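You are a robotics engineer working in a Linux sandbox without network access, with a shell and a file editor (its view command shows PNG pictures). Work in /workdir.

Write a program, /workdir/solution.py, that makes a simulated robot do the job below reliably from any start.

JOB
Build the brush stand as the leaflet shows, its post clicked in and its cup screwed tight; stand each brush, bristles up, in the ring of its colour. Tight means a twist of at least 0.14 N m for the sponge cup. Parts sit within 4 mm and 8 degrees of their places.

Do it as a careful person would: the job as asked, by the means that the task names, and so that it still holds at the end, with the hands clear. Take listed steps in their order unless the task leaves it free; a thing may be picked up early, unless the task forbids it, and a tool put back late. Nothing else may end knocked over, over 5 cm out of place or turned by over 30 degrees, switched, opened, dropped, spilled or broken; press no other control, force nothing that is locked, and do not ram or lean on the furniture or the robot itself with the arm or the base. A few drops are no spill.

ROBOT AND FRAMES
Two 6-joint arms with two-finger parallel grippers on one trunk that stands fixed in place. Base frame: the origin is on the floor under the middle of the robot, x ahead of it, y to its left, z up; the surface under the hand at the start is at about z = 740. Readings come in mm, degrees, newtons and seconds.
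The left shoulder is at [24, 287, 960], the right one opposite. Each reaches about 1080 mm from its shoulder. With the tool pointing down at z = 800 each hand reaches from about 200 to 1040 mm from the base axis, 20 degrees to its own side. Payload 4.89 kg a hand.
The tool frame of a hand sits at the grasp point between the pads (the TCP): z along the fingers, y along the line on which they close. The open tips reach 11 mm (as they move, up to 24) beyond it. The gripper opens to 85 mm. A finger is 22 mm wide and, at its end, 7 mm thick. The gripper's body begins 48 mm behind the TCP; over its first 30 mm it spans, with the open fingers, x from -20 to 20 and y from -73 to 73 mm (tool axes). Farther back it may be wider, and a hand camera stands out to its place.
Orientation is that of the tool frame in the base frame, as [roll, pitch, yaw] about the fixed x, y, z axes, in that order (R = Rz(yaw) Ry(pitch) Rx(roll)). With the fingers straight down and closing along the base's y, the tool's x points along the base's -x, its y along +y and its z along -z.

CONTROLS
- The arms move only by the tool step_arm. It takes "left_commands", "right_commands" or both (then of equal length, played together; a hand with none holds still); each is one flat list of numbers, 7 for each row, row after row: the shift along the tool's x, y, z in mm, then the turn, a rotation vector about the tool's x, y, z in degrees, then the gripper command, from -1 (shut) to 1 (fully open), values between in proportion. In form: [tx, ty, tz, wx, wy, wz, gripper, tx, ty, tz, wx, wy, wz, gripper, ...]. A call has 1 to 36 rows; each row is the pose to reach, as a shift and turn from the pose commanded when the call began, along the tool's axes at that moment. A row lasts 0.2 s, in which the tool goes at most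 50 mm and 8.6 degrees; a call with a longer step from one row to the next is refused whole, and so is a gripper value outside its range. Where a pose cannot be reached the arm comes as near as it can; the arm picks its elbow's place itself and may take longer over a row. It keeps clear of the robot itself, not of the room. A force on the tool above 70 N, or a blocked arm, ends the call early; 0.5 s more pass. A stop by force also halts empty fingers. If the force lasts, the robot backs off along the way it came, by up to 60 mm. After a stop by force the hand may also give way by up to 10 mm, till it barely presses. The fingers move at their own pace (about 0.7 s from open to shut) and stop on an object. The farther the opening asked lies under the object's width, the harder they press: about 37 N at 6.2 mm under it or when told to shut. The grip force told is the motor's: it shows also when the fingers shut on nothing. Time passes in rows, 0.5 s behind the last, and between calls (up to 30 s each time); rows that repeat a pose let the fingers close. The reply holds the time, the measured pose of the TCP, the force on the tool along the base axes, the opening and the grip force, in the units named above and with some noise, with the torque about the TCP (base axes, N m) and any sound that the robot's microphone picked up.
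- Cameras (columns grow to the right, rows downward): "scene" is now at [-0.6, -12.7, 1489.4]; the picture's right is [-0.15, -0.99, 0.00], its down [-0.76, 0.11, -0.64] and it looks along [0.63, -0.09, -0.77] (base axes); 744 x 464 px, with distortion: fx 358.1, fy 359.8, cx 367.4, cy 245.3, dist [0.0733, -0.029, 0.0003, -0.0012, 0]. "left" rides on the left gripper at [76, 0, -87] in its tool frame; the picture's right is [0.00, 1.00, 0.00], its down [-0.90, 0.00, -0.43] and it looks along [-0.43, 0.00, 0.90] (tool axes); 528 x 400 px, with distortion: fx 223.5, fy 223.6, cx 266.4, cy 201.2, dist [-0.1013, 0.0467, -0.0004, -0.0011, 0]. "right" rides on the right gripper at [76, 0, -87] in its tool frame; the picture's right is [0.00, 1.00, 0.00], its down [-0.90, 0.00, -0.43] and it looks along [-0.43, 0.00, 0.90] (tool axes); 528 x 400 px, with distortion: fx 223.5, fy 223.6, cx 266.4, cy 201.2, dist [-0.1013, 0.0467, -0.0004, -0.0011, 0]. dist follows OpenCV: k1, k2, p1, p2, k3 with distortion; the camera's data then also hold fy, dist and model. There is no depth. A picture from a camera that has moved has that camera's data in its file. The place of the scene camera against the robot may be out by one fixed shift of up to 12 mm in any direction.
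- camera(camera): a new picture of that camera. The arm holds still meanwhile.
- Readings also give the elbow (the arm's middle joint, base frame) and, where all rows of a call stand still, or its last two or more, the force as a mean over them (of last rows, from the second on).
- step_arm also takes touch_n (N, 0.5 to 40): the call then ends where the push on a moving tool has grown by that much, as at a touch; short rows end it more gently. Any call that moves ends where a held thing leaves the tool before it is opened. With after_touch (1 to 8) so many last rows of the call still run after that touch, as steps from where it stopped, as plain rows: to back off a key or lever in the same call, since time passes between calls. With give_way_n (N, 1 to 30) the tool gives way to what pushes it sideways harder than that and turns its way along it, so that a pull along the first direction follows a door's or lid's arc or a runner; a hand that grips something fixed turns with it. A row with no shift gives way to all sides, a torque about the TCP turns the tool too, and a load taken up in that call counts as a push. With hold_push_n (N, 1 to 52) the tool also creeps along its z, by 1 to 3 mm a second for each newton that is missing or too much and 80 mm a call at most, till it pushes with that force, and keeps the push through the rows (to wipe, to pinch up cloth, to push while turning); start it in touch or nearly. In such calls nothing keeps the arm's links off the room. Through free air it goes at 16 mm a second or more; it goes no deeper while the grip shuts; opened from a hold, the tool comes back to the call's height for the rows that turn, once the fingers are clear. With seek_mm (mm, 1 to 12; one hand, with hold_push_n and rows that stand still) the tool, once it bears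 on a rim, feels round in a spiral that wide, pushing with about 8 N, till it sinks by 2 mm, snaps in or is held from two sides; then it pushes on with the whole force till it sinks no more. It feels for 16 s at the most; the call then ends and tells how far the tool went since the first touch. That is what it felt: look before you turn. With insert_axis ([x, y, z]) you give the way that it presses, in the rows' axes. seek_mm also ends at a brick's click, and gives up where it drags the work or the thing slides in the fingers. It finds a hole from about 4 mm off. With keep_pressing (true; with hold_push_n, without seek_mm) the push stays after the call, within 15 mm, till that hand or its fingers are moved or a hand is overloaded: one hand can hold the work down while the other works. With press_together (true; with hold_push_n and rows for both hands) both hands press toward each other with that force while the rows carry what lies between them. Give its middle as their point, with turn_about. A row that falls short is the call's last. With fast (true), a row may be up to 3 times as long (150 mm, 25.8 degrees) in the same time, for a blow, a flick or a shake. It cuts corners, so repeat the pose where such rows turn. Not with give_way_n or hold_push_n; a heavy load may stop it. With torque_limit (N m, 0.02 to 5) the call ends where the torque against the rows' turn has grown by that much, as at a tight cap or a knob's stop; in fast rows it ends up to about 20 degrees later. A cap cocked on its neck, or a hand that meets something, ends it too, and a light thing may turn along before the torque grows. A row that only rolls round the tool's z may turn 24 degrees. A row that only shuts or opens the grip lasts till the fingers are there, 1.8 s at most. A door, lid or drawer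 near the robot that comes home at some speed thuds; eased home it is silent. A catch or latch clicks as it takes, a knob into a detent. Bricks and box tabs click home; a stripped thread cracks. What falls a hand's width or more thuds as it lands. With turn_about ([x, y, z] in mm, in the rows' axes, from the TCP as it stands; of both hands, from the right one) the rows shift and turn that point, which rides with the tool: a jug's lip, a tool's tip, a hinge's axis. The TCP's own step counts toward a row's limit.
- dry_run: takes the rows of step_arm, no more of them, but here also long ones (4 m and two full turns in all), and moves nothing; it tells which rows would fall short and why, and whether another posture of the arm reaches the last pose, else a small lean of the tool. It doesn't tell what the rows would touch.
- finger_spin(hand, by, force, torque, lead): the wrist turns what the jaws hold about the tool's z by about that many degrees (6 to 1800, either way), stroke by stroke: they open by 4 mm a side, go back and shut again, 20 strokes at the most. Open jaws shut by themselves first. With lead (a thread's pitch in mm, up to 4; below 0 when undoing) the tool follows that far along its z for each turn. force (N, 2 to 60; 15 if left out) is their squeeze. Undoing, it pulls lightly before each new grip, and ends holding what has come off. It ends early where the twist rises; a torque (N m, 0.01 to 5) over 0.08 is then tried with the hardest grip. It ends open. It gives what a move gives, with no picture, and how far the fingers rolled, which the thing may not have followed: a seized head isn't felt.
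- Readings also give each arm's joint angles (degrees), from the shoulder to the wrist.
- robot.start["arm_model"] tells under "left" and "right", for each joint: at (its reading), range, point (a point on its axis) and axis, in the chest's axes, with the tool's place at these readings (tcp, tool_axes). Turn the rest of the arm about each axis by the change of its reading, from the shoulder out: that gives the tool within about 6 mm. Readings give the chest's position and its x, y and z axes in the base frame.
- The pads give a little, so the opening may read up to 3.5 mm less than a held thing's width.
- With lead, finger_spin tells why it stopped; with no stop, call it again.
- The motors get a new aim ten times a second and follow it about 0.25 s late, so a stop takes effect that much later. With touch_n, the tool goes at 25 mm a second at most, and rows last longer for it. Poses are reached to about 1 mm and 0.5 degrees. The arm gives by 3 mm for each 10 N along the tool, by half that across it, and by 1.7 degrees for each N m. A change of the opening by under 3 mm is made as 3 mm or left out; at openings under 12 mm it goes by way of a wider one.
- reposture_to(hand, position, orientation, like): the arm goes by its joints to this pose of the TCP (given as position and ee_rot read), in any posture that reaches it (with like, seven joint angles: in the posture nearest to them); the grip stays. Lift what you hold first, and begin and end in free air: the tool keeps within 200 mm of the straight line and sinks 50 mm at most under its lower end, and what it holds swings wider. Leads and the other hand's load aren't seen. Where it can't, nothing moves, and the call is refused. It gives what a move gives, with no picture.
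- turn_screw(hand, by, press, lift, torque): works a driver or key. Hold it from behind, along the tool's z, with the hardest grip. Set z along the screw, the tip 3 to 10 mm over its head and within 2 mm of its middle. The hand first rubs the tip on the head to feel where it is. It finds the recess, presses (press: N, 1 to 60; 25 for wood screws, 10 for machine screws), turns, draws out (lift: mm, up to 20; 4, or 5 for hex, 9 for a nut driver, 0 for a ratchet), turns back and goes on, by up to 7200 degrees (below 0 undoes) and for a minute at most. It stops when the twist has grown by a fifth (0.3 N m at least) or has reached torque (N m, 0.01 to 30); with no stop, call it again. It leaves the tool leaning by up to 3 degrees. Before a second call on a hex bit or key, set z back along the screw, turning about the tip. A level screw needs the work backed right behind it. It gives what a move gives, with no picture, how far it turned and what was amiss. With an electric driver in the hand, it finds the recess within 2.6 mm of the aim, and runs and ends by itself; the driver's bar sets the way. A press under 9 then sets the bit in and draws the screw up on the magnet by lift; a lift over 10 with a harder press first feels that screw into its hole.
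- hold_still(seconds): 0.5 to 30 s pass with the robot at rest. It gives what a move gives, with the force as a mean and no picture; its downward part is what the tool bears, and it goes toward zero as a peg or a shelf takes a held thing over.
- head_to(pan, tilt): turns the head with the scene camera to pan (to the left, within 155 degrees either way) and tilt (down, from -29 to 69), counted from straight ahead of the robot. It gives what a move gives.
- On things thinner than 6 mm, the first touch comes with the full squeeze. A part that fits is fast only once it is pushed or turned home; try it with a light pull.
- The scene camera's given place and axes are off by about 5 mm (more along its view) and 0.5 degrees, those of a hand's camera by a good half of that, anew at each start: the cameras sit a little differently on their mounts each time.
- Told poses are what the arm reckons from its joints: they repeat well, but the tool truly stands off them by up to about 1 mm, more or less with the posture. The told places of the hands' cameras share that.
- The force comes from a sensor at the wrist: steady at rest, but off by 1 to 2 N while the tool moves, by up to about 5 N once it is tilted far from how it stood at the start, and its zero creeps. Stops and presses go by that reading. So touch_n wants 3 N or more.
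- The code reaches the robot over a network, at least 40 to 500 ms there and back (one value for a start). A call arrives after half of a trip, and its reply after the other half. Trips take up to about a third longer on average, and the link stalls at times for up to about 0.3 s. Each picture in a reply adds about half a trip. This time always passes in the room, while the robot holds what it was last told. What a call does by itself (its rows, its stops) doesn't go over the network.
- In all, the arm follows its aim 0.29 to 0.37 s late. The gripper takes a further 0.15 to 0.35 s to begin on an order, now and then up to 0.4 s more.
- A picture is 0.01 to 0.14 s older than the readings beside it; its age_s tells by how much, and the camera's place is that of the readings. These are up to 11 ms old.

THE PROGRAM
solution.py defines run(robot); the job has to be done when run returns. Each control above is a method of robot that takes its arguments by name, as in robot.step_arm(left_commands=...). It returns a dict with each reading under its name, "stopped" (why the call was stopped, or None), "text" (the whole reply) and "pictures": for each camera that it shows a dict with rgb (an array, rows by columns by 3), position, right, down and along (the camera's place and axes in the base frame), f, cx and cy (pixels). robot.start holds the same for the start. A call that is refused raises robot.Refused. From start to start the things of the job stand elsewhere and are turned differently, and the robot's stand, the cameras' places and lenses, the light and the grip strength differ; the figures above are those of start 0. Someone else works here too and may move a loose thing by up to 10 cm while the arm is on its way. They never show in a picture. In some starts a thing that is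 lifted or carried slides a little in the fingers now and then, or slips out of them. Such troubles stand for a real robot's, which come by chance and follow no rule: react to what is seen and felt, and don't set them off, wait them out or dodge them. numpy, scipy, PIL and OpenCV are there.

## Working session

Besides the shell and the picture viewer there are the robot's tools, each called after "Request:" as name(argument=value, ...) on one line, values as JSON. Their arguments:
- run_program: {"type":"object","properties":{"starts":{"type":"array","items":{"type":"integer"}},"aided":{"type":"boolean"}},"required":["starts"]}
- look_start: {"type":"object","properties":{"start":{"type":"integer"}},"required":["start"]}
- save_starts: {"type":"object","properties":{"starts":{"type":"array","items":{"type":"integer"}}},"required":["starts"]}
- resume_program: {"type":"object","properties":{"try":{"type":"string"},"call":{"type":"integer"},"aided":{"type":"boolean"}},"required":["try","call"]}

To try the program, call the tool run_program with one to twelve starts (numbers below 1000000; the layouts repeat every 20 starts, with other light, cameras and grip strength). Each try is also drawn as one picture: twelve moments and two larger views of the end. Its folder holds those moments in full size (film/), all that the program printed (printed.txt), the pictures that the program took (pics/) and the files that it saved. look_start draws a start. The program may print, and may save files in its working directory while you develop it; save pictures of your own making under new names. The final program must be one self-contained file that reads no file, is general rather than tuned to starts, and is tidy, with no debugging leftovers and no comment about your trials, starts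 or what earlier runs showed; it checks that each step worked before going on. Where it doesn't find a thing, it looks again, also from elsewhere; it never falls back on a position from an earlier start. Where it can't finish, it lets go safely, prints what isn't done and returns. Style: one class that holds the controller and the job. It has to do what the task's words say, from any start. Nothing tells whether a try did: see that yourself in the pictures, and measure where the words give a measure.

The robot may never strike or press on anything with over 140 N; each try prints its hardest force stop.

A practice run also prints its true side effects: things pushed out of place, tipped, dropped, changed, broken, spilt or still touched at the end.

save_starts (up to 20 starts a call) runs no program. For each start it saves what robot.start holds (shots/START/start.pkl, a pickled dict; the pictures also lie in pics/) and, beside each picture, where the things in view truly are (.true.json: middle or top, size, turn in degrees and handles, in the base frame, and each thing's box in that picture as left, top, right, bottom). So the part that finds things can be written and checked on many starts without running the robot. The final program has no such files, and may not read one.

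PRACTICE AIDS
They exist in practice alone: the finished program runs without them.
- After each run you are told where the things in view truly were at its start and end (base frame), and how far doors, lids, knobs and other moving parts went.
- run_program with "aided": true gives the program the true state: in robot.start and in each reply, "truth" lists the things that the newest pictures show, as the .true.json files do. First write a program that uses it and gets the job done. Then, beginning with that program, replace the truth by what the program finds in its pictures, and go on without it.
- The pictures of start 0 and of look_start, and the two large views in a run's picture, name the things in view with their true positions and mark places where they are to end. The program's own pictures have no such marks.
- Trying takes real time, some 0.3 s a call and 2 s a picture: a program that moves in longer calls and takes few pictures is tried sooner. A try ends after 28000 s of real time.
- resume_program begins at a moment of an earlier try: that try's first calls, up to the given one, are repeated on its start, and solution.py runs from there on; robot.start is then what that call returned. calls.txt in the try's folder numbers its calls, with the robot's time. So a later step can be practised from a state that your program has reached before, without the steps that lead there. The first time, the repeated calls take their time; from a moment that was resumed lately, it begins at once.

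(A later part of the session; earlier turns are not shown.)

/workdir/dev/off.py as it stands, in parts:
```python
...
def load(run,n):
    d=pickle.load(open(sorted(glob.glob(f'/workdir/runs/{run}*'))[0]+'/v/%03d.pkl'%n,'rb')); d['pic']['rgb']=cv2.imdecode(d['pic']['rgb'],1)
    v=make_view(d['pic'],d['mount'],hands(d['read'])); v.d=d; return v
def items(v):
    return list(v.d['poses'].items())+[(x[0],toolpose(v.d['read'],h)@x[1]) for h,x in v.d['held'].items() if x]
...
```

```bash
cd /workdir && cat src/b_see.py && cat dev/wrap.py && cat dev/off.py dev/brief.sh dev/ed.py dev/t7.py dev/crop.py dev/show.py
```

```text
# ------------------------------------------------------------------ seeing

def project(view, points):
    local = (np.asarray(points, float) - view.frame[:3, 3]) @ view.frame[:3, :3]
    depth = np.maximum(local[..., 2], 5.0)
    x, y = local[..., 0] / depth, local[..., 1] / depth
    k1, k2, p1, p2 = view.dist[:4]
    square = np.minimum(x * x + y * y, 2.5)
    scale = 1 + square * (k1 + k2 * square + 2 * (p1 * y + p2 * x) / np.maximum(square, 1e-9))
    bent = np.stack([x * scale + p2 * square, y * scale + p1 * square], -1)
    return (bent * view.focal + view.centre).astype(np.float32)


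def sample(image, pixels):
    """Values at a 2-D array of pixel places; zero outside the picture."""
    return cv2.remap(image, pixels.astype(np.float32), None, cv2.INTER_LINEAR)


def ground(middle, reach, step, height):
    """A level grid of points round a place."""
    x, y = np.meshgrid(np.arange(-reach[0], reach[0], step) + middle[0],
                       np.arange(-reach[1], reach[1], step) + middle[1], indexing="ij")
    return np.stack([x, y, np.full_like(x, height)], -1)


def without(view, bodies):
    """The view with what lies behind some convex bodies marked as unseen."""
    hidden = np.zeros(view.seen.shape, np.uint8)
    for points in bodies:
        if carry(inverse(view.frame), points)[:, 2].min() > 5:
            hull = cv2.convexHull(np.clip(project(view, points), -3000, 3000))
            cv2.fillConvexPoly(hidden, hull.round().astype(np.int32), 1)
    seen = view.seen * (1 - cv2.dilate(hidden, np.ones((3, 3), np.uint8)))
    return SimpleNamespace(**{**vars(view), "seen": seen, "sums": {}})


def make_view(picture, mount_error=np.zeros(6), hands=()):
    """A picture with its camera; `hands` are (pose, opening) pairs that hide the scene."""
    left, _, right = np.linalg.svd(np.array([picture[k] for k in ("right", "down", "along")]).T)
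    view = SimpleNamespace(
        frame=nudged(pose(picture["position"], left @ right), mount_error),
        focal=np.array([picture["f"], picture.get("fy", picture["f"])]),
        centre=np.array([picture["cx"], picture["cy"]]), dist=picture.get("dist", np.zeros(5)),
        rgb=cv2.GaussianBlur(picture["rgb"].astype(np.float32), (0, 0), 0.6),
        seen=np.ones(picture["rgb"].shape[:2], np.float32), maps={})
    table = sample(view.rgb, project(view, ground((560, 0), (260, 650), 8.0, TABLE))).reshape(-1, 3)
    pale = table[(table.min(1) > 0.74 * table.max(1)) & (table.min(1) > 70)]
    if len(pale) < 30:
        pale = view.rgb[::4, ::4].reshape(-1, 3)
    view.white = np.median(pale[pale.sum(1) >= np.percentile(pale.sum(1), 55)], 0)
    level = np.log((view.rgb + 4) / (view.white + 4))
    warm, yellow = level[..., 0] - level[..., 1], level[..., 1] - level[..., 2]
    view.hue, view.chroma = np.degrees(np.arctan2(yellow, warm)), np.hypot(warm, yellow)
    view.light = level.mean(2)
    return without(view, [carry(tool, [(x, y, z) for y, z in outline for x in (-half, half)])
                          for tool, opening in hands for outline, half in gripper_parts(opening)])


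def colour_map(view, colour):
    """How much each pixel has of a colour, from 0 to 1."""
    def above(value, limit, blur):
        return np.clip(0.5 + (value - limit) / blur, 0, 1)

    if colour not in view.maps:
        if colour == "hollow":
            around = cv2.morphologyEx(view.light, cv2.MORPH_CLOSE, np.ones((35, 35), np.uint8))
            share = above(around - view.light, 0.2, 0.2)
        elif colour == "laden wood":
            share = np.max([colour_map(view, one) for one in ("wood", "black", "gold")], 0)
        else:
            hue, spread, dull, vivid, dark, bright = COLOURS[colour]
            share = (above(view.chroma, dull, 0.5 * abs(dull) if dull < 0.25 else 0.12)
                     * above(vivid, view.chroma, 0.12)
                     * above(view.light, dark, 0.3) * above(bright, view.light, 0.3))
            if spread < 180:
                share = share * above(spread, abs(wrap(view.hue - hue)), 10)
        view.maps[colour] = share.astype(np.float32)
    return view.maps[colour]


def covered(view, colour, points):
    """The amount of a colour and the visible area within the outline of some points."""
    if colour not in view.sums:
        both = np.dstack([colour_map(view, colour) * view.seen, view.seen])
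        view.sums[colour] = np.cumsum(both, 1) - both / 2
    hull = cv2.convexHull(project(view, points))[:, 0]
    hull = np.roll(hull, -hull[:, 1].argmin(), 0)
    last = hull[:, 1].argmax()
    down, up = hull[:last + 1], np.vstack([hull[:1], hull[:last - 1:-1]])
    step = (hull[last, 1] - hull[0, 1]) / 24
    rows = hull[0, 1] + step * (np.arange(24) + 0.5)
    ends = np.empty((2, 24, 2), np.float32)
    ends[0, :, 0] = np.interp(rows, down[:, 1], down[:, 0])
    ends[1, :, 0] = np.interp(rows, up[:, 1], up[:, 0])
    ends[..., 0] = np.clip(ends[..., 0], 0, view.seen.shape[1] - 1)
    ends[..., 1] = rows
    sums = sample(view.sums[colour], ends)
    return abs((sums[0] - sums[1]).sum(0)) * step


def likeness(views, name, frame):
    """How well a thing at a pose explains the pictures: near 1 if well, near 0 if not."""
    total = weights = 0.0
    for one in SHAPES[name].pieces:
        points, halo = carry(frame, one.points), carry(frame, one.halo)
        inside, band = np.zeros(2), np.zeros(2)
        for view in views:
            if (points[0] - view.frame[:3, 3]) @ view.frame[:3, 2] > 20:
                within = covered(view, one.colour, points)
                inside += within
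                band += covered(view, one.colour, halo) - within
        weight = one.weight * inside[1] / (inside[1] + 15)
        total += weight * (inside[0] / (inside[1] + 15) - band[0] / (band[1] + 5))
        weights += weight
    return total / max(weights, 0.5)


def find_edges(view, pixels, normals, reach, colour=None):
    """The strongest step along each normal, and whether it is a clear one."""
    offsets = np.arange(-reach - 1, reach + 1.01, 0.25)
    lines = pixels[:, None] + offsets[:, None] * normals[:, None]
    shades = sample(view.rgb, lines)
    steps = np.linalg.norm(shades[:, 8:] - shades[:, :-8], axis=2)
    merit, offsets = steps / (steps.max(1, keepdims=True) + 10), offsets[4:-4]
    if colour:
        share = sample(colour_map(view, colour), lines)
        merit = merit + 1.5 * (share[:, :-8] - share[:, 8:])
    best = (merit - 0.3 * (offsets / reach) ** 2).argmax(1)
    near = steps * (abs(offsets - offsets[best][:, None]) < 1.3)
    peak = np.clip(near - 0.7 * near.max(1, keepdims=True), 0, None) + 1e-9
    found = (peak * offsets).sum(1) / peak.sum(1)
    clear = (near.max(1) > 14) & (sample(view.seen, lines[:, ::2]).min(1) > 0.5)
    return pixels + found[:, None] * normals, clear


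def outline_edges(view, name, frame, reach):
    """Points of a thing's outline (own frame) with the edges seen next to them."""
    matches = []
    for one in SHAPES[name].pieces:
        pixels = project(view, carry(frame, one.points))
        order = cv2.convexHull(pixels, returnPoints=False)[:, 0]
        order = np.append(order, order[0])
        sides = np.diff(pixels[order], axis=0)
        walked = np.append(0, np.cumsum(np.linalg.norm(sides, axis=1) + 1e-6))
        stops = np.linspace(0, walked[-1], int(np.clip(walked[-1] / 4, 8, 70)), endpoint=False)
        side = np.searchsorted(walked, stops, "right") - 1
        points = np.column_stack([np.interp(stops, walked, c) for c in one.points[order].T])
        normals = sides[side, ::-1] * (1, -1) / np.diff(walked)[side, None]
        edges, clear = find_edges(view, project(view, carry(frame, points)), normals, reach,
                                  one.colour)
        matches.append((points[clear], normals[clear], edges[clear]))
    return [np.vstack(column) for column in zip(*matches)]


def refine(views, name, place, spread, reaches=(4, 2.5, 2)):
    """Fits place(values) to the edges seen; `spread` says how far each value may stray.

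    Blur makes outlines look wider or narrower, so their growth is fitted along."""
    spread = np.append(spread, 0.5)
    values = np.zeros(len(spread))
    for reach in reaches:
        matches = [outline_edges(view, name, place(values[:-1]), reach) for view in views]

        def misfit(trial):
            frame = place(trial[:-1])
            off = np.concatenate([((project(view, carry(frame, points)) - edges) * normals).sum(1)
                                  for view, (points, normals, edges) in zip(views, matches)])
            off, scale = off + trial[-1], 0.25 * reach
            robust = np.sign(off) * np.sqrt(np.log1p((off / scale) ** 2)) * scale
            return np.append(robust, trial / spread)

        steps = 0.03 * np.eye(len(values))
        values = least_squares(misfit, values, max_nfev=12, jac=lambda at: np.column_stack(
            [(misfit(at + step) - misfit(at - step)) / 0.06 for step in steps])).x
    return place(values[:-1])


def climb(views, name, place, steps):
    """Searches round place(0) for the pose with the best likeness."""
    start = np.vstack([np.zeros(len(steps)), np.diag(steps)])
    best = minimize(lambda values: -likeness(views, name, place(values)), start[0],
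                    method="Nelder-Mead",
                    options={"initial_simplex": start, "xatol": 0.3, "fatol": 0.004, "maxfev": 130})
    return -best.fun, place(best.x)


def middle_of(name):
    return Z * SHAPES[name].length / 2


def level_moves(name, frame):
    """place(x, y, yaw, z, roll, pitch): a thing moved in the base frame, about its middle."""
    middle = carry(frame, middle_of(name))

    def place(values):
        x, y, yaw, z, roll, pitch = np.append(values, np.zeros(6 - len(values)))
        return nudged(pose(middle), np.array([x, y, z, roll, pitch, yaw])) @ shifted(frame, -middle)
    return place


def grip_moves(name, tool, held):
    """place(across, along, pitch, spin): a held thing moved between the pads."""
    grip = tool @ held @ pose(SHAPES[name].grip * Z)
    hinge = held[1, :3]

    def place(values):
        across, along, pitch, spin = values
        slid = pose(across * np.cross(hinge, Z) + along * Z, turn(hinge, pitch) @ turn(Z, spin))
        return grip @ slid @ pose(-SHAPES[name].grip * Z)
    return place


def resting(name, spot, floor, yaw=0.0, tilt=0.0):
    """The pose of a thing whose middle is over a spot and that touches the floor."""
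    axes = turn(Z, yaw) @ turn(Y, tilt)
    lowest = (SHAPES[name].points @ axes[2]).min() if tilt else 0.0
    return pose(np.append(spot[:2] - (axes @ middle_of(name))[:2], floor - lowest), axes)


def yaws_of(name, tilt):
    return range(0, (360 if tilt else SHAPES[name].alike) - 5, 12)


def fit_resting(views, name, spot, floor, tilt=0.0):
    """The likeness and pose of a thing that rests near a spot, standing or lying."""
    yaws = yaws_of(name, tilt)
    turns = len(yaws) > 1
    for _ in range(1 + turns):
        frame = max((resting(name, spot, floor, yaw, tilt) for yaw in yaws),
                    key=lambda trial: likeness(views, name, trial))
        score, frame = climb(views, name, level_moves(name, frame), (5, 5, 6)[:2 + turns])
        spot = carry(frame, middle_of(name))
    return score, frame


def patches(views, name, tilt, height, middle, reach):
    """Spots where the pictures, seen from above, agree on a thing's colour and outline."""
    main = SHAPES[name].pieces[0]
    width = np.ptp(main.points, axis=0)[:2].min()
    step = max(2.0, width / 35)
    grid = ground(middle, reach, step, height)
    share = seen = merit = 0.0
    for view in views:
        pixels = project(view, grid)
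        seen = seen + sample(view.seen, pixels)
        share = share + sample(colour_map(view, main.colour) * view.seen, pixels)
    share = (share / (seen + 0.3)).astype(np.float32)
    for yaw in yaws_of(name, tilt):
        outline = carry(resting(name, np.zeros(2), 0, yaw, tilt), main.points)[:, 1::-1] / step
        half = int(abs(outline).max()) + 7
        inside = np.zeros((2 * half + 1,) * 2, np.float32)
        cv2.fillConvexPoly(inside, cv2.convexHull((outline + half).round().astype(np.int32)), 1)
        band = cv2.dilate(inside, cv2.getStructuringElement(cv2.MORPH_ELLIPSE, (11, 11))) - inside
        merit = np.maximum(merit, cv2.filter2D(share, -1, inside / inside.sum() - band / band.sum(),
                                               borderType=cv2.BORDER_CONSTANT))
    window = np.ones((2 * int(max(width, 30) / step / 2) + 1,) * 2, np.uint8)
    peaks = np.argwhere((merit == cv2.dilate(merit, window)) & (merit > max(0.12, merit.max() / 3)))
    return [grid[i, j] for i, j in sorted(peaks, key=lambda at: -merit[at[0], at[1]])[:4]]


def mount_error(picture):
    """How a hand camera sits on its mount, from the open gripper's outline in its picture.

    Also gives the share of that outline which was found in place."""
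    view = make_view(picture)
    grey = view.rgb.mean(2)
    along = np.linspace(0, 1, 8)[:, None, None]
    points = (GRIPPER_EDGES[:, 0] * (1 - along) + GRIPPER_EDGES[:, 1] * along).reshape(-1, 3)
    runs = np.tile(GRIPPER_EDGES[:, 1] - GRIPPER_EDGES[:, 0], (len(along), 1))
    points, runs = np.vstack([points, points * (1, -1, 1)]), np.vstack([runs, runs * (-1, 1, -1)])

    def pixels(error, shift=0.0):
        view.frame = nudged(CAMERA_MOUNT, error)
        return project(view, points + shift)

    error = np.zeros(6)
    normals = (pixels(error, 0.05 * runs) - pixels(error))[:, ::-1] * (1, -1)
    normals /= np.linalg.norm(normals, axis=1, keepdims=True)
    shifts = np.mgrid[-7:7.1:0.7, -7:7.1:0.7, -12:12.1:1].reshape(3, -1).T
    trials = pixels(error, -(shifts @ CAMERA_MOUNT[:3, :3].T)[:, None])
    contrast = sample(grey, trials + 2 * normals) - sample(grey, trials - 2 * normals)
    error[:3] = shifts[np.clip(contrast, -20, 60).sum(1).argmax()]
    view.maps["dark"] = np.clip(1 - grey / view.white.mean(), 0, 1)
    for reach in (3, 2, 2):
        edges, clear = find_edges(view, pixels(error), normals, reach, "dark")

        def misfit(trial):
            off = ((pixels(trial) - edges) * normals).sum(1) * clear
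            return np.append(off / 0.3, trial / (4, 4, 8, 0.35, 0.35, 0.35))

        error = least_squares(misfit, error, loss="cauchy", jac=lambda at: np.column_stack(
            [(misfit(at + step) - misfit(at - step)) / 0.04 for step in 0.02 * np.eye(6)])).x
    return error, np.mean(clear & (abs(misfit(error)[:-6]) < 1.5))


# ---- development wrapper
import pickle as _pk, time as _time, traceback as _tb, os as _os
np.set_printoptions(precision=1, suppress=True, linewidth=200)
_TN = {'post': 'gold post', 'disc': 'guide disc', 'cup': 'sponge cup', 'egg': 'blending egg', 'foot': 'marble foot', 'board': 'parts board', 'block': 'brush block'}
class Dev(BrushStand):
    def __init__(self, robot):
        super().__init__(robot); self.lf = open('log.txt', 'w'); self.n = 0; self.t0 = _time.time(); self.depth = 0; self.truth = {}; self.tag = ''
        self.note(robot.start)
    def note(self, r):
        for t in r.get('truth', []) or []: self.truth[t['name']] = (t, self.state['t'])
    def say(self, *a):
        print('%6.1f' % self.state['t'], ' ' * self.depth, *a, file=self.lf, flush=True)
    def call(self, control, **kw):
        r = super().call(control, **kw); self.note(r)
        ex = [l[:170] for l in r['text'].split('\n') if l.startswith(('heard', 'fingers', 'felt', 'seek', 'went'))]
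        h = self.h = 'left' if 'left_commands' in kw else 'right' if 'right_commands' in kw else kw.get('hand', getattr(self, 'h', 'left'))
        o = {k: v for k, v in kw.items() if 'commands' not in k and k != 'insert_axis'}
        if control != 'camera':
            S = self.state
            self.say('.', control[:4], h[0], np.array(S[h + '_position']), tool_angles(h, self.tool(h)), 'F', np.array(S[h + '_contact_force']), 'g', S[h + '_opening'], S[h + '_grasp_force'], o or '', (r['stopped'] or '').replace('the force on the tool changed by as much as was asked; the commanded pose now lies on the row', 'TOUCH' + ' ' * 99)[:110].strip(), ex or '')
            if 'seek_mm' in kw or control == 'finger_spin': self.say('   ', [l[:300] for l in r['text'].split('\n') if not l.startswith(('t:', 'left_', 'right_', 'chest', 'head'))])
        return r
    def view(self, camera, picture):
        self.n += 1
        _os.makedirs('v', exist_ok=True)
        pic = dict(picture); pic['rgb'] = cv2.imencode('.png', np.ascontiguousarray(picture['rgb']))[1]
        _pk.dump({'pic': pic, 'read': {k: v for k, v in self.state.items() if k not in ('pictures', 'text', 'arm_model')}, 'mount': self.mounts[camera], 'camera': camera, 'poses': dict(self.poses), 'done': list(self.done), 'tag': self.tag,
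                  'truth': {k: v[0] for k, v in self.truth.items() if self.state['t'] - v[1] < 1}, 'held': {h: v and (v.name, v.frame) for h, v in self.held.items()}}, open('v/%03d.pkl' % self.n, 'wb'))
        self.say('* view', self.n, camera)
        return super().view(camera, picture)
    def err(self, name, frame=None):
        frame = self.poses.get(name) if frame is None else frame
        if frame is None: return 'none'
        t = [v for k, v in self.truth.items() if k == _TN.get(name, name) or (name in BRUSHES and k.startswith(name + ' '))]
        c = carry(frame, middle_of(name) + (4 * X if name in ('foot', 'disc') else 0))
        out = '%s %s yaw %.1f tilt %.1f' % (name, c, yaw_of(frame), tilt_of(frame))
        if t: out += ' | err %s yaw %.1f tilt %s%s' % (c - t[0][0]['centre'], t[0][0]['yaw'] + 90, t[0][0]['tilt'], ' (old)' if self.state['t'] - t[0][1] > 3 else '')
        return out
def _trace(name):
    inner = getattr(BrushStand, name, None)
    if inner is None: return
    def outer(self, *a, **k):
        sa = [x for x in a if isinstance(x, (str, int, float)) or (isinstance(x, list) and x and isinstance(x[0], str))]
        old = self.tag; self.tag = name + ' ' + ' '.join(map(str, sa)); self.say('>', name, *sa); self.depth += 1; t = _time.process_time()
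        try:
            r = inner(self, *a, **k)
        except Exception as e:
            self.depth -= 1; self.tag = old; self.say('!', name, repr(e)); raise
        self.depth -= 1; self.tag = old
        names = [x for x in sa if isinstance(x, str) and x in SHAPES] + [y for x in sa if isinstance(x, list) for y in x]
        if name in ('find_foot', 'check_stand'): names = ['foot'] + ['disc'] * ('disc' in self.done)
        if name == 'find_brushes': names = ['block']
        if name == 'check_grip' and self.held[a[0]]:
            h = self.held[a[0]]; self.say('  held', h.frame[:3, 3], h.frame[:3, 2] * 57.3, self.err(h.name, self.tool(a[0]) @ h.frame)); self.say('  fit ', self.fit[0][:3, 3], self.fit[0][:3, 2] * 57.3, 'scores %.2f %.2f' % self.fit[2:])
        if name == 'in_place': self.say('  score %.2f' % self.score)
        if name == 'sightings': self.say('  ', [(round(float(s), 2), np.round(carry(f, middle_of(n))).astype(int).tolist(), int(tilt_of(f))) for s, n, f in r]); return r
        if name == 'choose_grasp': self.say('  ', [(round(w.cost, 2), tool_angles(a[0], w.tool), w.opening) for w in r]); names = []; 
        self.say("<", name, r if isinstance(r, (bool, np.bool_, float, list)) and name != "choose_grasp" else '', 'cpu %.1f' % (_time.process_time() - t), *[('\n' + ' ' * 12 if len(names) > 1 else '') + self.err(n) for n in names if n in self.poses])
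        return r
    setattr(Dev, name, outer)
for _n in 'calibrate sightings search find measure find_foot locate find_brushes install pick choose_grasp insert check_grip check_stand click screw release in_place recover put_down inspect study'.split(): _trace(_n)
def _experiment(job): job.run()
def run(robot):
    global _lk
    job = Dev(robot)
    try: _experiment(job)
    except Exception:
        job.say(_tb.format_exc()); print(_tb.format_exc()[-400:])
    _pk.dump({k: getattr(job, k) for k in ('poses', 'done', 'mounts', 'openings')}, open('end.pkl', 'wb'))
    print('real %.0f cpu %.0f' % (_time.time() - job.t0, _time.process_time()))
import sys,pickle,json,time,glob,numpy as np,cv2
np.set_printoptions(precision=2,suppress=True,linewidth=170)
exec(open('/workdir/src/a_head.py').read()+open('/workdir/src/b_see.py').read()+open('/workdir/src/c_class.py').read())
def toolpose(r,h): return pose(r[h+'_position'],Rotation.from_euler('xyz',r[h+'_ee_rot'],degrees=True).as_matrix())
def hands(r): return [(toolpose(r,h),r[h+'_opening']) for h in HANDS]
def draw(view,items,S=2,mask=True,crop=None):
    im=view.rgb.copy()
    if mask: im[...,2]+=60*(1-view.seen)
    im=cv2.resize(np.clip(im,0,255).astype(np.uint8),None,fx=S,fy=S,interpolation=cv2.INTER_CUBIC)
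    for n,T in items:
        if n in('table','leaflet') or carry(inverse(view.frame),carry(T,SHAPES[n].points))[:,2].min()<10: continue
        for p in SHAPES[n].pieces:
            h=cv2.convexHull(project(view,carry(T,p.points)))
            cv2.polylines(im,[((np.clip(h,-3000,3000)+.5)*S*16-8).astype(np.int32)],True,(0,255,255),1,cv2.LINE_AA,4)
    if crop is not None:
        c=((project(view,crop[0])+.5)*S).astype(int); r=int(crop[1]*S); im=cv2.getRectSubPix(im,(2*r,2*r),(float(c[0]),float(c[1])))
    return im[::-1,::-1].copy() if view.rgb.shape[1]==528 else im
def sheet(ims,cols,f='pics/a.png'):
    h=max(i.shape[0] for i in ims);w=max(i.shape[1] for i in ims); W=np.zeros((h*((len(ims)+cols-1)//cols),w*cols,3),np.uint8)
    for k,i in enumerate(ims): W[k//cols*h:k//cols*h+i.shape[0],k%cols*w:k%cols*w+i.shape[1]]=i
    cv2.imwrite('/workdir/'+f,W[...,::-1])
def label(im,t):
    cv2.putText(im,t,(3,14),0,.45,(0,0,0),3); cv2.putText(im,t,(3,14),0,.45,(255,255,0),1); return im
def load(run,n):
    d=pickle.load(open(sorted(glob.glob(f'/workdir/runs/{run}*'))[0]+'/v/%03d.pkl'%n,'rb')); d['pic']['rgb']=cv2.imdecode(d['pic']['rgb'],1)
    v=make_view(d['pic'],d['mount'],hands(d['read'])); v.d=d; return v
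def items(v):
    return list(v.d['poses'].items())+[(x[0],toolpose(v.d['read'],h)@x[1]) for h,x in v.d['held'].items() if x]
TN = {'post': 'gold post', 'disc': 'guide disc', 'cup': 'sponge cup', 'egg': 'blending egg', 'foot': 'marble foot', 'board': 'parts board', 'block': 'brush block'}
def true_of(T,name):
    return next((t for t in T if t['name']==TN.get(name,name) or (name in BRUSHES and t['name'].startswith(name+' '))),None)
def job_of(v):
    j=BrushStand(SimpleNamespace(start=v.d['read'])); j.poses=dict(v.d['poses']); j.done=list(v.d['done'])
    j.held={h:x and SimpleNamespace(name=x[0],frame=x[1]) for h,x in v.d['held'].items()}; return j
#!/bin/bash
# brief.sh RUN_start : key lines of a log
grep -E "> install|held |TOUCH|heard|score |!|seek|went since|rolled|stopped" /workdir/runs/$1/log.txt | grep -v "view\|fingers rolled: .*strokes.*'\]$" | sed -e 's/stopped in row [0-9]* ([a-z]* hand)://' -e "s/{'touch_n': \([0-9]*\)}/t\1/" -e 's/  */ /g' | cut -c1-${2:-170}
class Ed:
    def __init__(s,f): s.f='/workdir/'+f; s.c=open(s.f).read()
    def rep(s,a,b,n=1):
        assert s.c.count(a)==n,(s.c.count(a),a); s.c=s.c.replace(a,b); return s
    def method(s,name,new):
        c=s.c; i=c.index('    def %s('%name); j=min(x for x in (c.find('\n    def ',i+5),c.find('\n    # ',i+5),c.find('\n\ndef run',i)) if x>0)
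        s.c=c[:i]+new.strip('\n')+('\n' if new.strip() else '')+c[j+(0 if new.strip() else 1):]; return s
    def func(s,name,new):
        c=s.c; i=c.index('\ndef %s('%name)+1; j=c.find('\n\n\n',i); j=len(c) if j<0 else j+3
        s.c=c[:i]+(new.strip('\n')+('\n\n\n' if j<len(c) else '\n') if new.strip() else '')+c[j:]; return s
    def save(s): open(s.f,'w').write(s.c)
# in-hand fit test: t7.py runglob
exec(open('/workdir/dev/off.py').read())
def cases(pat):
  for run in sorted(glob.glob('/workdir/runs/'+pat)):
    L=open(run+'/log.txt').read().split('\n')
    for i,l in enumerate(L):
        if '> check_grip' in l and 'view' in L[i+1]:
            yield run.split('/')[-1],int(L[i+1].split()[3]),l.split()[-1]
def truepose(t,name,like):
    c=np.array(t['centre'],float); T=like.copy(); T[:3,3]+=c-carry(T,middle_of(name)+(4*X if name=='disc' else 0)); return T
def fit(v,name,tool,held,sp=(1.5,4,4,.3),reaches=(12,7,4,2.5,2)):
    return refine([v],name,grip_moves(name,tool,held),sp,reaches)
if __name__=='__main__':
  for run,n,h in cases(sys.argv[1]):
    v=load(run,n); name,H=v.d['held'][h]; tool=toolpose(v.d['read'],h); t=true_of(list(v.d['truth'].values()),name)
    if t is None or t['tilt']>0: continue
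    T=truepose(t,name,tool@H); T[:3,:3]=turn(Z,yaw_of(T)); T=truepose(t,name,T); HT=inverse(tool)@T
    ax=np.cross(tool[:3,1],Z); e=lambda F:'%5.1f %5.1f %4.1f|'%((F-T)[:3,3]@ax,(F-T)[2,3],tilt_of(F))
    out=e(tool@H)+e(fit(v,name,tool,H))+'  '
    for d in ((0,6,0,0),(0,-6,0,0),(0,0,6,0),(0,0,-6,0),(3,0,0,0)):
        out+=e(fit(v,name,tool,inverse(tool)@grip_moves(name,tool,HT)(d)))
    print('%-12s %3d %-12s'%(run,n,name),out)
# crop.py RUN S R COLS name n n n : crop around a thing (held or known)
exec(open('/workdir/dev/off.py').read())
S=float(sys.argv[2]); ims=[]; name=sys.argv[5]
for a in sys.argv[6:]:
    run,n=(a.split(':') if ':' in a else (sys.argv[1],a)); v=load(run,int(n)); it=items(v); T=dict(it)[name]
    ims.append(label(draw(v,[(name,T)] if S>0 else [],S=abs(S),mask=S>0,crop=(carry(T,middle_of(name)),float(sys.argv[3]))),f"{run}:{n} {v.d['tag']}"))
sheet(ims,int(sys.argv[4]))
# show.py RUN SCALE COLS n n n  (negative scale: no overlay)
exec(open('/workdir/dev/off.py').read())
S=float(sys.argv[2]); ims=[]
for a in sys.argv[4:]:
    run,n=(a.split(':') if ':' in a else (sys.argv[1],a)); v=load(run,int(n))
    ims.append(label(draw(v,items(v) if S>0 else [],S=abs(S),mask=S>0),f"{run}:{n} {v.d['tag']}"))
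sheet(ims,int(sys.argv[3]))
```

```bash
cd /workdir && ls; ls runs; ls runs/014_start1 | head -30; cat runs/014_start1/printed.txt | tail -30; nproc; free -g
```

```text
__pycache__
build.sh
dev
pics
runs
shots
solution.py
src
start0
002_start1
003_start0
004_start0
005_start0
006_start0
009_start0
010_start1
011_start10
011_start17
011_start21
011_start35
011_start4
011_start5
011_start8
011_start9
012_start0
012_start1
012_start17
012_start8
013_start1
014_start0
014_start1
014_start17
014_start8
calls.txt
end.pkl
film
film.png
log.txt
pics
printed.txt
solution.py
v
the red does not go in; trying again
~~~~~~~~~^^^^^
  File "solution.py", line 1260, in _experiment
    def _experiment(job): job.run()
                          ~~~~~~~^^
  File "solution.py", line 1190, in run
    self.recover(hand, name)
    ~~~~~~~~~~~~^^^^^^^^^^^^
  File "solution.py", line 1244, in outer
    r = inner(self, *a, **k)
  File "solution.py", line 1172, in recover
    raise RuntimeError("stuck")
RuntimeError: stuck

real 557 cpu 27
2
               total        used        free      shared  buff/cache   available
Mem:               3           0           3           0           0           3
Swap:              0           0           0
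```

```bash
cd /workdir && dev/brief.sh 014_start1 200 | tail -60; grep -n "install\|view" runs/014_start1/log.txt | tail -70 | awk '{printf "%s | ", $0} END {print ""}' | sed 's/  */ /g'
```

```text
 46.5 > install left post
 87.3 held [-0.4 -0. 90.7] [ -0. 0. -57.3] post [572.5 0.5 847.7] yaw -0.2 tilt 0.2 | err [ 0.5 0.5 -0.3] yaw 0.0 tilt 0
 94.3 . step l [572.1 -0.2 837.6] [-0.2 -0. 0.3] F [-0.3 0.1 0.9] g 13.9 21.9 t4 TOUCH 
 95.8 . step l [573.1 -0.1 835.6] [-0.2 0.2 0.3] F [-2.1 3.6 16.1] g 13.9 21.2 {'hold_push_n': 20} ['heard: snap']
 113.7 score 0.41
 113.7 > install left black sleeve
 149.6 held [ 0.1 -0. 40.9] [ 0. 0. -57.3] black sleeve [572.3 -0.9 910.8] yaw -30.4 tilt 0.2 | err [ 0.3 0.1 -0.2] yaw 196.0 tilt 0
 161.7 score 0.77
 161.7 > install left disc
 198.1 held [ 0.2 0. 31.4] [ 0. -0. -57.3] disc [576.1 -0.1 902. ] yaw -0.6 tilt 0.1 | err [ 0.1 -0.1 0. ] yaw 0.0 tilt 0
 206.0 . step l [572.6 -0.4 829.2] [-15.7 0.1 -0. ] F [-0.3 0. 0.1] g 31.6 21.8 t4 TOUCH 
 209.8 score 0.53
 209.8 > install left gold sleeve
 244.6 held [ 0.3 0. 38.3] [ -0. -0. -57.3] gold sleeve [572. -0.4 912.3] yaw -45.9 tilt 0.2 | err [-0. -0.4 -0.7] yaw 215.0 tilt 0
 251.5 . step l [572.6 -0.4 855.8] [-30.8 0.2 0.1] F [-1.2 0.6 0.5] g 26.7 22.3 t4 TOUCH 
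 255.5 score 0.32
 255.5 > install left cup
 300.3 . step l [644.3 272.7 785.1] [-2.1 44.8 -0.1] F [ 0.9 -0.7 1.5] g 40.9 21.7 t4 TOUCH 
 325.5 held [ 0.2 0. 33.1] [ -0.1 -0. -57.3] cup [572.3 -0.3 905.5] yaw -30.8 tilt 0.3 | err [ 0.3 -0.3 0.5] yaw -15.0 tilt 0
 330.7 . step l [571.9 0. 895.8] [-30.7 0.1 0.3] F [-0.3 1.6 0.5] g 40.3 22.3 t4 TOUCH 
 385.0 . fing l [572.5 -0. 894.1] [-30.9 -0.1 -0.3] F [-1. -0.3 -0.5] g 60.3 0.1 {'hand': 'left', 'by': 720, 'force': 15, 'torque': 0.2, 'lead': 0.8} ['fingers rolled: 720.0']
 448.3 . fing l [572.3 0.2 892.3] [-22.3 0.1 -0.5] F [-0.4 0.5 -1.1] g 60.3 0.2 {'hand': 'left', 'by': 720, 'force': 15, 'torque': 0.2, 'lead': 0.8} the twist at the wrist rose to the torque asked for
 452.0 score 0.83
 452.0 > install left egg
 487.2 held [-0.1 0. 36. ] [ -0.1 -0. -57.3] egg [572.2 -0.6 937.9] yaw -15.5 tilt 0.3 | err [ 1.2 -0.6 -0.1] yaw -17.0 tilt 0
 499.6 score 0.88
 505.5 > install right purple
 528.9 held [66.2 -0. 79.1] [-40.5 0. -40.5] purple [632.7 -1. 909.5] yaw 29.0 tilt 0.2 | err [-0.3 1. -0.5] yaw 33.0 tilt 0
 537.7 . step r [637.1 -9.3 848.8] [119.5 45.2 -0.2] F [0.9 0. 2.1] g 18.0 21.6 t4 TOUCH 
 541.5 score 0.47
 541.5 > install right green
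 567.7 held [52.8 -0. 90.7] [-32.8 0. -47. ] green [618.6 -40.1 899. ] yaw 44.7 tilt 0.2 | err [ 0.6 -1.1 0. ] yaw 49.0 tilt 0
 576.4 . step r [622.3 -47.6 850.6] [119.6 35.1 -0.1] F [ 0.5 -0.5 1.2] g 11.9 22.1 t4 TOUCH 
 580.2 score 0.34
 580.2 > install right yellow
 618.8 held [61.3 0. 84.4] [-40.4 -0. -40.6] yellow [619.3 36.4 901.5] yaw -105.4 tilt 0.3 | err [ 0.3 -0.6 0.5] yaw 259.0 tilt 0
 629.2 . step r [610.5 50.9 849.2] [-60.1 44.9 -0.3] F [-0.6 -0.2 1.1] g 11.3 21.9 t4 TOUCH 
 633.2 score 0.39
 633.2 > install right red
 659.9 held [66.5 -0. 79.6] [-40.6 0. -40.4] red [583.3 58.1 911.1] yaw 44.3 tilt 0.2 | err [ 3.3 -1.9 0.1] yaw 49.0 tilt 0
 667.8 . step r [574.7 62.1 905.2] [-30.4 45. -0.2] F [-0.4 0.4 0.5] g 15.1 21.9 t4 TOUCH ['heard: pop']
 670.9 . step r [575.3 62. 865. ] [-30.5 45.3 -0.2] F [-1.3 0.1 1.7] g 14.8 21.8 t7 TOUCH 
 672.3 . step r [575.5 61.8 864.3] [-30.3 45.1 0.1] F [-1.3 0. 0.5] g 15.1 21.8 t7 TOUCH 
 674.0 held [66.5 -0. 79.6] [-40.6 0. -40.4] red [583. 57.7 911.9] yaw 44.6 tilt 0.1 | err [ 4. -2.3 -0.1] yaw 55.0 tilt 1
 679.2 . step r [570.8 63.4 901.7] [-27. 45.1 0.1] F [-0.9 -0.2 1.6] g 14.8 22.1 t4 TOUCH 
 680.7 . step r [571.1 63.5 900.5] [-27.1 45.2 0.2] F [-0.2 -0.1 2.3] g 14.8 21.6 t7 TOUCH 
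 682.2 . step r [571. 62.8 899.9] [-27.4 45.1 0.6] F [0.4 1.5 3.4] g 14.8 22.1 t7 TOUCH 
 699.7 . step r [567.5 62.9 895.4] [-27.2 45.5 0.8] F [2.2 0.9 9.1] g 14.8 21.8 {'hold_push_n': 8, 'seek_mm': 4} 
 699.7 ["right joints allow a turn about the tool's z of: [110.0, -240.0]", 'the right tool went since the first touch: [-3.4, -0.3, -4.2]']
 712.5 . step r [567.2 63.3 896.6] [-26.8 45. 0.3] F [0. 1. 2.5] g 14.8 21.8 t4 TOUCH 
 715.5 held [66.5 -0. 79.6] [-40.6 0. -40.4] red [579.1 59.1 911.6] yaw 48.2 tilt 0.1 | err [ 3.1 -1.9 -4.4] yaw 64.0 tilt 5
 723.9 . step r [569.9 65.1 897.3] [-27.9 45. 0.2] F [-0.2 -0.1 2.4] g 14.8 21.6 t4 TOUCH 
 725.4 . step r [570.2 64.9 895.5] [-27.8 45. 0.1] F [-0.6 -0.5 2. ] g 14.8 22.0 t7 TOUCH 
 727.0 . step r [570.7 64.8 894.5] [-28. 45. 0.3] F [-0.3 0.4 2.8] g 14.8 21.2 t7 TOUCH 
 744.5 . step r [573.2 67.2 889. ] [-27.6 45.1 -0.3] F [-0.7 -0.6 8.8] g 14.8 22.1 {'hold_push_n': 8, 'seek_mm': 4} 
 744.5 ["right joints allow a turn about the tool's z of: [100.0, -240.0]", 'the right tool went since the first touch: [3.2, 2.2, -4.8]']
 755.6 . step r [573.2 67.1 889.7] [-27.6 45. -0.2] F [-0.4 0. 2.6] g 14.8 21.7 t4 TOUCH 
 755.6 ! insert RuntimeError('the red does not go in')
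 755.6 ! install RuntimeError('the red does not go in')
 755.6 ! recover RuntimeError('stuck')
393: 280.4 * view 59 left | 397: 283.3 * view 60 left | 420: 309.8 * view 61 left | 424: 312.9 * view 62 left | 428: 315.8 * view 63 left | 438: 325.5 * view 64 left | 445: 325.5 * view 65 left | 446: 325.5 * view 66 right | 464: 452.0 * view 67 left | 468: 452.0 * view 68 left | 474: 452.0 < install cpu 3.3 cup [572.3 -0.2 872. ] yaw -0.8 tilt 0.0 | err [ 0.3 -0.2 0. ] yaw -10.0 tilt 0 | 475: 452.0 > install left egg | 479: 457.3 * view 69 left | 481: 461.2 * view 70 left | 483: 465.1 * view 71 left | 495: 472.2 * view 72 left | 499: 475.3 * view 73 left | 503: 478.3 * view 74 left | 513: 487.2 * view 75 left | 520: 487.2 * view 76 left | 521: 487.2 * view 77 right | 535: 499.6 * view 78 left | 539: 499.6 * view 79 left | 545: 499.6 < install cpu 1.5 egg [572.4 -0.3 904. ] yaw -0.8 tilt 0.0 | err [ 1.4 -1.3 -1. ] yaw -18.0 tilt 0 | 548: 505.5 > install right purple | 555: 511.4 * view 80 right | 559: 514.6 * view 81 right | 563: 517.6 * view 82 right | 574: 528.9 * view 83 right | 581: 528.9 * view 84 right | 582: 528.9 * view 85 left | 595: 541.5 * view 86 right | 599: 541.5 * view 87 right | 605: 541.5 < install cpu 2.1 purple [632.9 -1.8 825.5] yaw -0.5 tilt 0.0 | err [ 0.9 -1.8 -0.5] yaw 33.0 tilt 0 | 606: 541.5 > install right green | 614: 550.6 * view 88 right | 618: 553.7 * view 89 right | 622: 556.6 * view 90 right | 633: 567.7 * view 91 right | 640: 567.7 * view 92 right | 641: 567.7 * view 93 left | 654: 580.2 * view 94 right | 658: 580.2 * view 95 right | 664: 580.2 < install cpu 2.0 green [618.8 -40.3 815.5] yaw -0.3 tilt 0.0 | err [ 1.8 -1.3 -0.5] yaw 49.0 tilt 0 | 665: 580.2 > install right yellow | 673: 598.7 * view 96 right | 677: 601.7 * view 97 right | 681: 604.7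 * view 98 right | 693: 618.8 * view 99 right | 700: 618.8 * view 100 right | 701: 618.8 * view 101 left | 715: 633.2 * view 102 right | 719: 633.2 * view 103 right | 725: 633.2 < install cpu 2.6 yellow [618.1 37.1 818. ] yaw -0.5 tilt 0.0 | err [ 0.1 -0.9 0. ] yaw 258.0 tilt 0 | 726: 633.2 > install right red | 734: 642.2 * view 104 right | 738: 645.4 * view 105 right | 742: 648.4 * view 106 right | 753: 659.9 * view 107 right | 760: 659.9 * view 108 right | 761: 659.9 * view 109 left | 773: 674.0 * view 110 right | 780: 674.0 * view 111 right | 781: 674.0 * view 112 left | 803: 715.5 * view 113 right | 810: 715.5 * view 114 right | 811: 715.5 * view 115 left | 832: 755.6 ! install RuntimeError('the red does not go in') | 837: self.install(hand, name) | 841: File "solution.py", line 1157, in install | 
```

View /workdir/runs/014_start1/film.png

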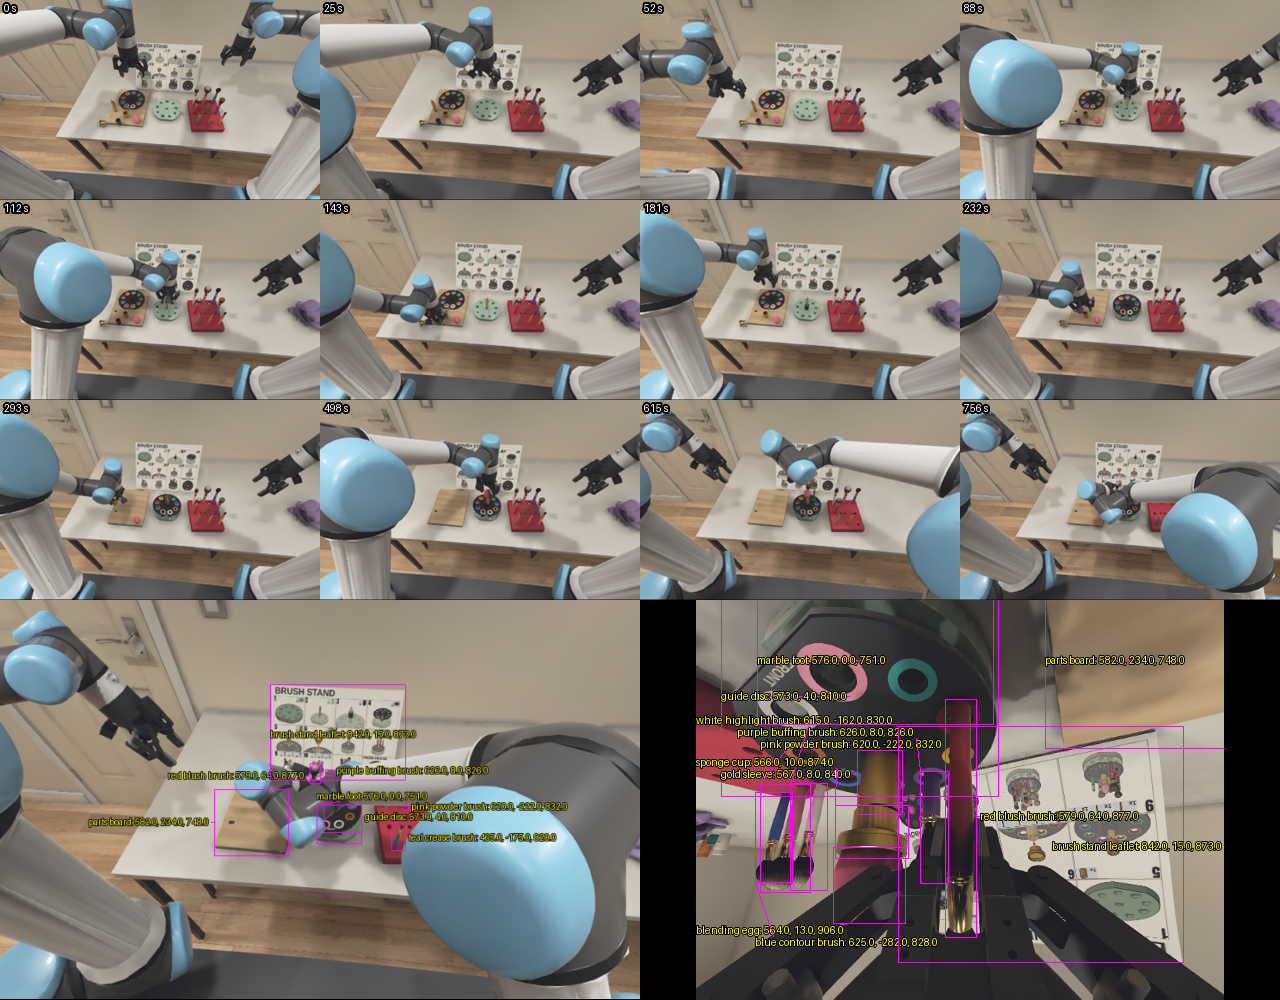

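```bash
cd /workdir && grep -h "< find_brushes\|< find_foot" runs/01[1-4]*/log.txt | sed 's/  */ /g' | cut -c1-150; python3 - <<'E'
import json,glob,numpy as np
np.set_printoptions(precision=1,suppress=True,linewidth=170)
import pickle
for s in range(0,20,3):
    fs=glob.glob(f'/workdir/shots/{s}/pics/*.true.json')
    T={}
    for f in fs:
        d=json.load(open(f)); d=d['things'] if isinstance(d,dict) and 'things' in d else d
        for t in d: T[t['name']]=t
    b=T.get('brush block')
    if not b: continue
    a=np.radians(b['yaw']+90); R=np.array([[np.cos(a),-np.sin(a)],[np.sin(a),np.cos(a)]])
    print(s,b['centre'],b['yaw'],[(n.split()[0],tuple(np.round((np.array(t['centre'][:2])-b['centre'][:2])@R).astype(int).tolist()),t['tilt']) for n,t in T.items() if n.endswith(' brush')])
E
```

```text
 15.1 < find_brushes cpu 0.4 block [ 508.9 -335.2 758. ] yaw -5.8 tilt 0.0 | err [-0.1 -0.2 0. ] yaw -6.0 tilt 0
 25.9 < find_foot cpu 0.5 foot [525.3 -99.6 751. ] yaw 0.1 tilt 0.0 | err [-0.7 0.4 0. ] yaw 0.0 tilt 0
 14.9 < find_brushes cpu 0.4 block [ 476.4 -178.9 758. ] yaw 4.6 tilt 0.0 | err [-1.6 -1.9 0. ] yaw 5.0 tilt 0
 26.2 < find_foot cpu 0.5 foot [476.4 48.1 751. ] yaw -0.0 tilt 0.0 | err [ 0.4 -1.9 0. ] yaw 0.0 tilt 0
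 13.3 < find_brushes cpu 0.5 block [ 545.3 -228.7 758. ] yaw 4.7 tilt 0.0 | err [1.3 0.3 0. ] yaw 5.0 tilt 0
 24.3 < find_foot cpu 0.5 foot [574.5 0.8 751. ] yaw 0.0 tilt 0.0 | err [-1.5 0.8 0. ] yaw 0.0 tilt 0
 15.6 < find_brushes cpu 0.4 block [ 548.2 -278.6 758. ] yaw 1.6 tilt 0.0 | err [0.2 0.4 0. ] yaw 2.0 tilt 0
 27.3 < find_foot cpu 0.5 foot [574.7 -50.2 751. ] yaw -0.1 tilt 0.0 | err [-1.3 -0.2 0. ] yaw 0.0 tilt 0
 15.6 < find_brushes cpu 0.4 block [ 664.5 -274.2 758. ] yaw -1.5 tilt 0.0 | err [ 0.5 -0.2 0. ] yaw -2.0 tilt 0
 27.4 < find_foot cpu 0.5 foot [676.3 -49.9 751. ] yaw -0.0 tilt 0.0 | err [0.3 0.1 0. ] yaw 0.0 tilt 0
 17.2 < find_brushes cpu 0.5 block [ 514.1 -342.5 758. ] yaw -4.7 tilt 0.0 | err [-0.9 0.5 0. ] yaw -5.0 tilt 0
 30.3 < find_foot cpu 0.5 foot [ 526.4 -100.1 751. ] yaw -0.0 tilt 0.0 | err [ 0.4 -0.1 0. ] yaw 0.0 tilt 0
 18.9 < find_brushes cpu 0.5 block [ 668.1 -248.3 758. ] yaw -0.4 tilt 0.0 | err [-0.9 -0.3 0. ] yaw -1.0 tilt 0
 33.3 < find_foot cpu 0.5 foot [676.7 -0.5 751. ] yaw 0.2 tilt 0.0 | err [ 0.7 -0.5 0. ] yaw 0.0 tilt 0
 18.5 < find_brushes cpu 0.4 block [ 487.4 -288.2 758. ] yaw -0.3 tilt 0.0 | err [-0.6 -0.2 0. ] yaw 0.0 tilt 0
 32.5 < find_foot cpu 0.5 foot [524.7 -50.3 751. ] yaw -0.0 tilt 0.0 | err [-1.3 -0.3 0. ] yaw 0.0 tilt 0
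 17.3 < find_brushes cpu 0.5 block [ 573.2 -298.2 758. ] yaw 3.9 tilt 0.0 | err [-0.8 -1.2 0. ] yaw 4.0 tilt 0
 30.6 < find_foot cpu 0.6 foot [575.7 -51.1 751. ] yaw -0.1 tilt 0.0 | err [-0.3 -1.1 0. ] yaw 0.0 tilt 0
 17.4 < find_brushes cpu 0.5 block [ 543.9 -230.8 758. ] yaw 4.7 tilt 0.0 | err [-1.1 -1.8 0. ] yaw 5.0 tilt 0
 30.7 < find_foot cpu 0.6 foot [576.6 0.2 751. ] yaw -0.4 tilt 0.0 | err [0.6 0.2 0. ] yaw 0.0 tilt 0
 15.1 < find_brushes cpu 0.5 block [ 476.4 -178.8 758. ] yaw 4.5 tilt 0.0 | err [-1.6 -1.8 0. ] yaw 5.0 tilt 0
 26.4 < find_foot cpu 0.6 foot [476.5 48.2 751. ] yaw -0.1 tilt 0.0 | err [ 0.5 -1.8 0. ] yaw 0.0 tilt 0
 18.9 < find_brushes cpu 0.5 block [ 668.1 -248.2 758. ] yaw -0.4 tilt 0.0 | err [-0.9 -0.2 0. ] yaw -1.0 tilt 0
 33.4 < find_foot cpu 0.6 foot [676.5 -0.6 751. ] yaw 0.1 tilt 0.0 | err [ 0.5 -0.6 0. ] yaw 0.0 tilt 0
 16.8 < find_brushes cpu 0.4 block [ 573.1 -298.1 758. ] yaw 3.9 tilt 0.0 | err [-0.9 -1.1 0. ] yaw 4.0 tilt 0
 30.2 < find_foot cpu 0.4 foot [575.8 -51.2 751. ] yaw -0.1 tilt 0.0 | err [-0.2 -1.2 0. ] yaw 0.0 tilt 0
 17.2 < find_brushes cpu 0.4 block [ 543.9 -230.7 758. ] yaw 4.7 tilt 0.0 | err [-1.1 -1.7 0. ] yaw 5.0 tilt 0
 30.3 < find_foot cpu 0.4 foot [576.7 0.2 751. ] yaw -0.3 tilt 0.0 | err [0.7 0.2 0. ] yaw 0.0 tilt 0
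 14.9 < find_brushes cpu 0.4 block [ 476.3 -178.9 758. ] yaw 4.6 tilt 0.0 | err [-1.7 -1.9 0. ] yaw 5.0 tilt 0
 26.2 < find_foot cpu 0.4 foot [476.6 48.1 751. ] yaw -0.1 tilt 0.0 | err [ 0.6 -1.9 0. ] yaw 0.0 tilt 0
 20.4 < find_brushes cpu 0.4 block [ 668.2 -248.3 758. ] yaw -0.4 tilt 0.0 | err [-0.8 -0.3 0. ] yaw -1.0 tilt 0
 34.6 < find_foot cpu 0.4 foot [676.6 -0.6 751. ] yaw 0.1 tilt 0.0 | err [ 0.6 -0.6 0. ] yaw 0.0 tilt 0
0 [574.0, -297.0, 758.0] -86.0 [('pink', (76, 0), 0), ('teal', (-74, 60), 0), ('red', (1, 60), 0), ('yellow', (-74, -60), 0), ('purple', (1, -60), 0), ('green', (1, 0), 0), ('blue', (76, -60), 0), ('orange', (-74, 0), 0), ('white', (75, 60), 0)]
3 [657.0, -306.0, 758.0] -89.0 [('pink', (75, 1), 0), ('teal', (-75, 60), 0), ('red', (0, 61), 0), ('yellow', (-75, -60), 0), ('purple', (0, -59), 0), ('green', (0, 1), 0), ('blue', (75, -59), 0), ('orange', (-75, 0), 0), ('white', (75, 61), 0)]
12 [541.0, -288.0, 758.0] -93.0 [('pink', (75, 0), 0), ('teal', (-74, 60), 0), ('red', (1, 60), 0), ('yellow', (-75, -60), 0), ('purple', (0, -60), 0), ('green', (0, 0), 0), ('blue', (75, -60), 0), ('orange', (-75, 0), 0), ('white', (75, 60), 0)]
15 [548.0, -279.0, 758.0] -88.0 [('pink', (75, -1), 0), ('teal', (-74, 61), 0), ('red', (1, 60), 0), ('yellow', (-75, -59), 0), ('purple', (0, -60), 0), ('green', (0, 0), 0), ('blue', (75, -61), 0), ('orange', (-75, 1), 0), ('white', (76, 59), 0)]
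18 [571.0, -294.0, 758.0] -99.0 [('pink', (76, 1), 0), ('teal', (-75, 60), 0), ('red', (0, 61), 0), ('yellow', (-75, -59), 0), ('purple', (1, -60), 0), ('green', (1, 1), 0), ('blue', (76, -59), 0), ('orange', (-75, 0), 0), ('white', (75, 62), 0)]
```

```bash
cd /workdir && python3 dev/show.py 014_start1 1.2 3 104 105 106 107 108 109
```

```text
(no output)
```

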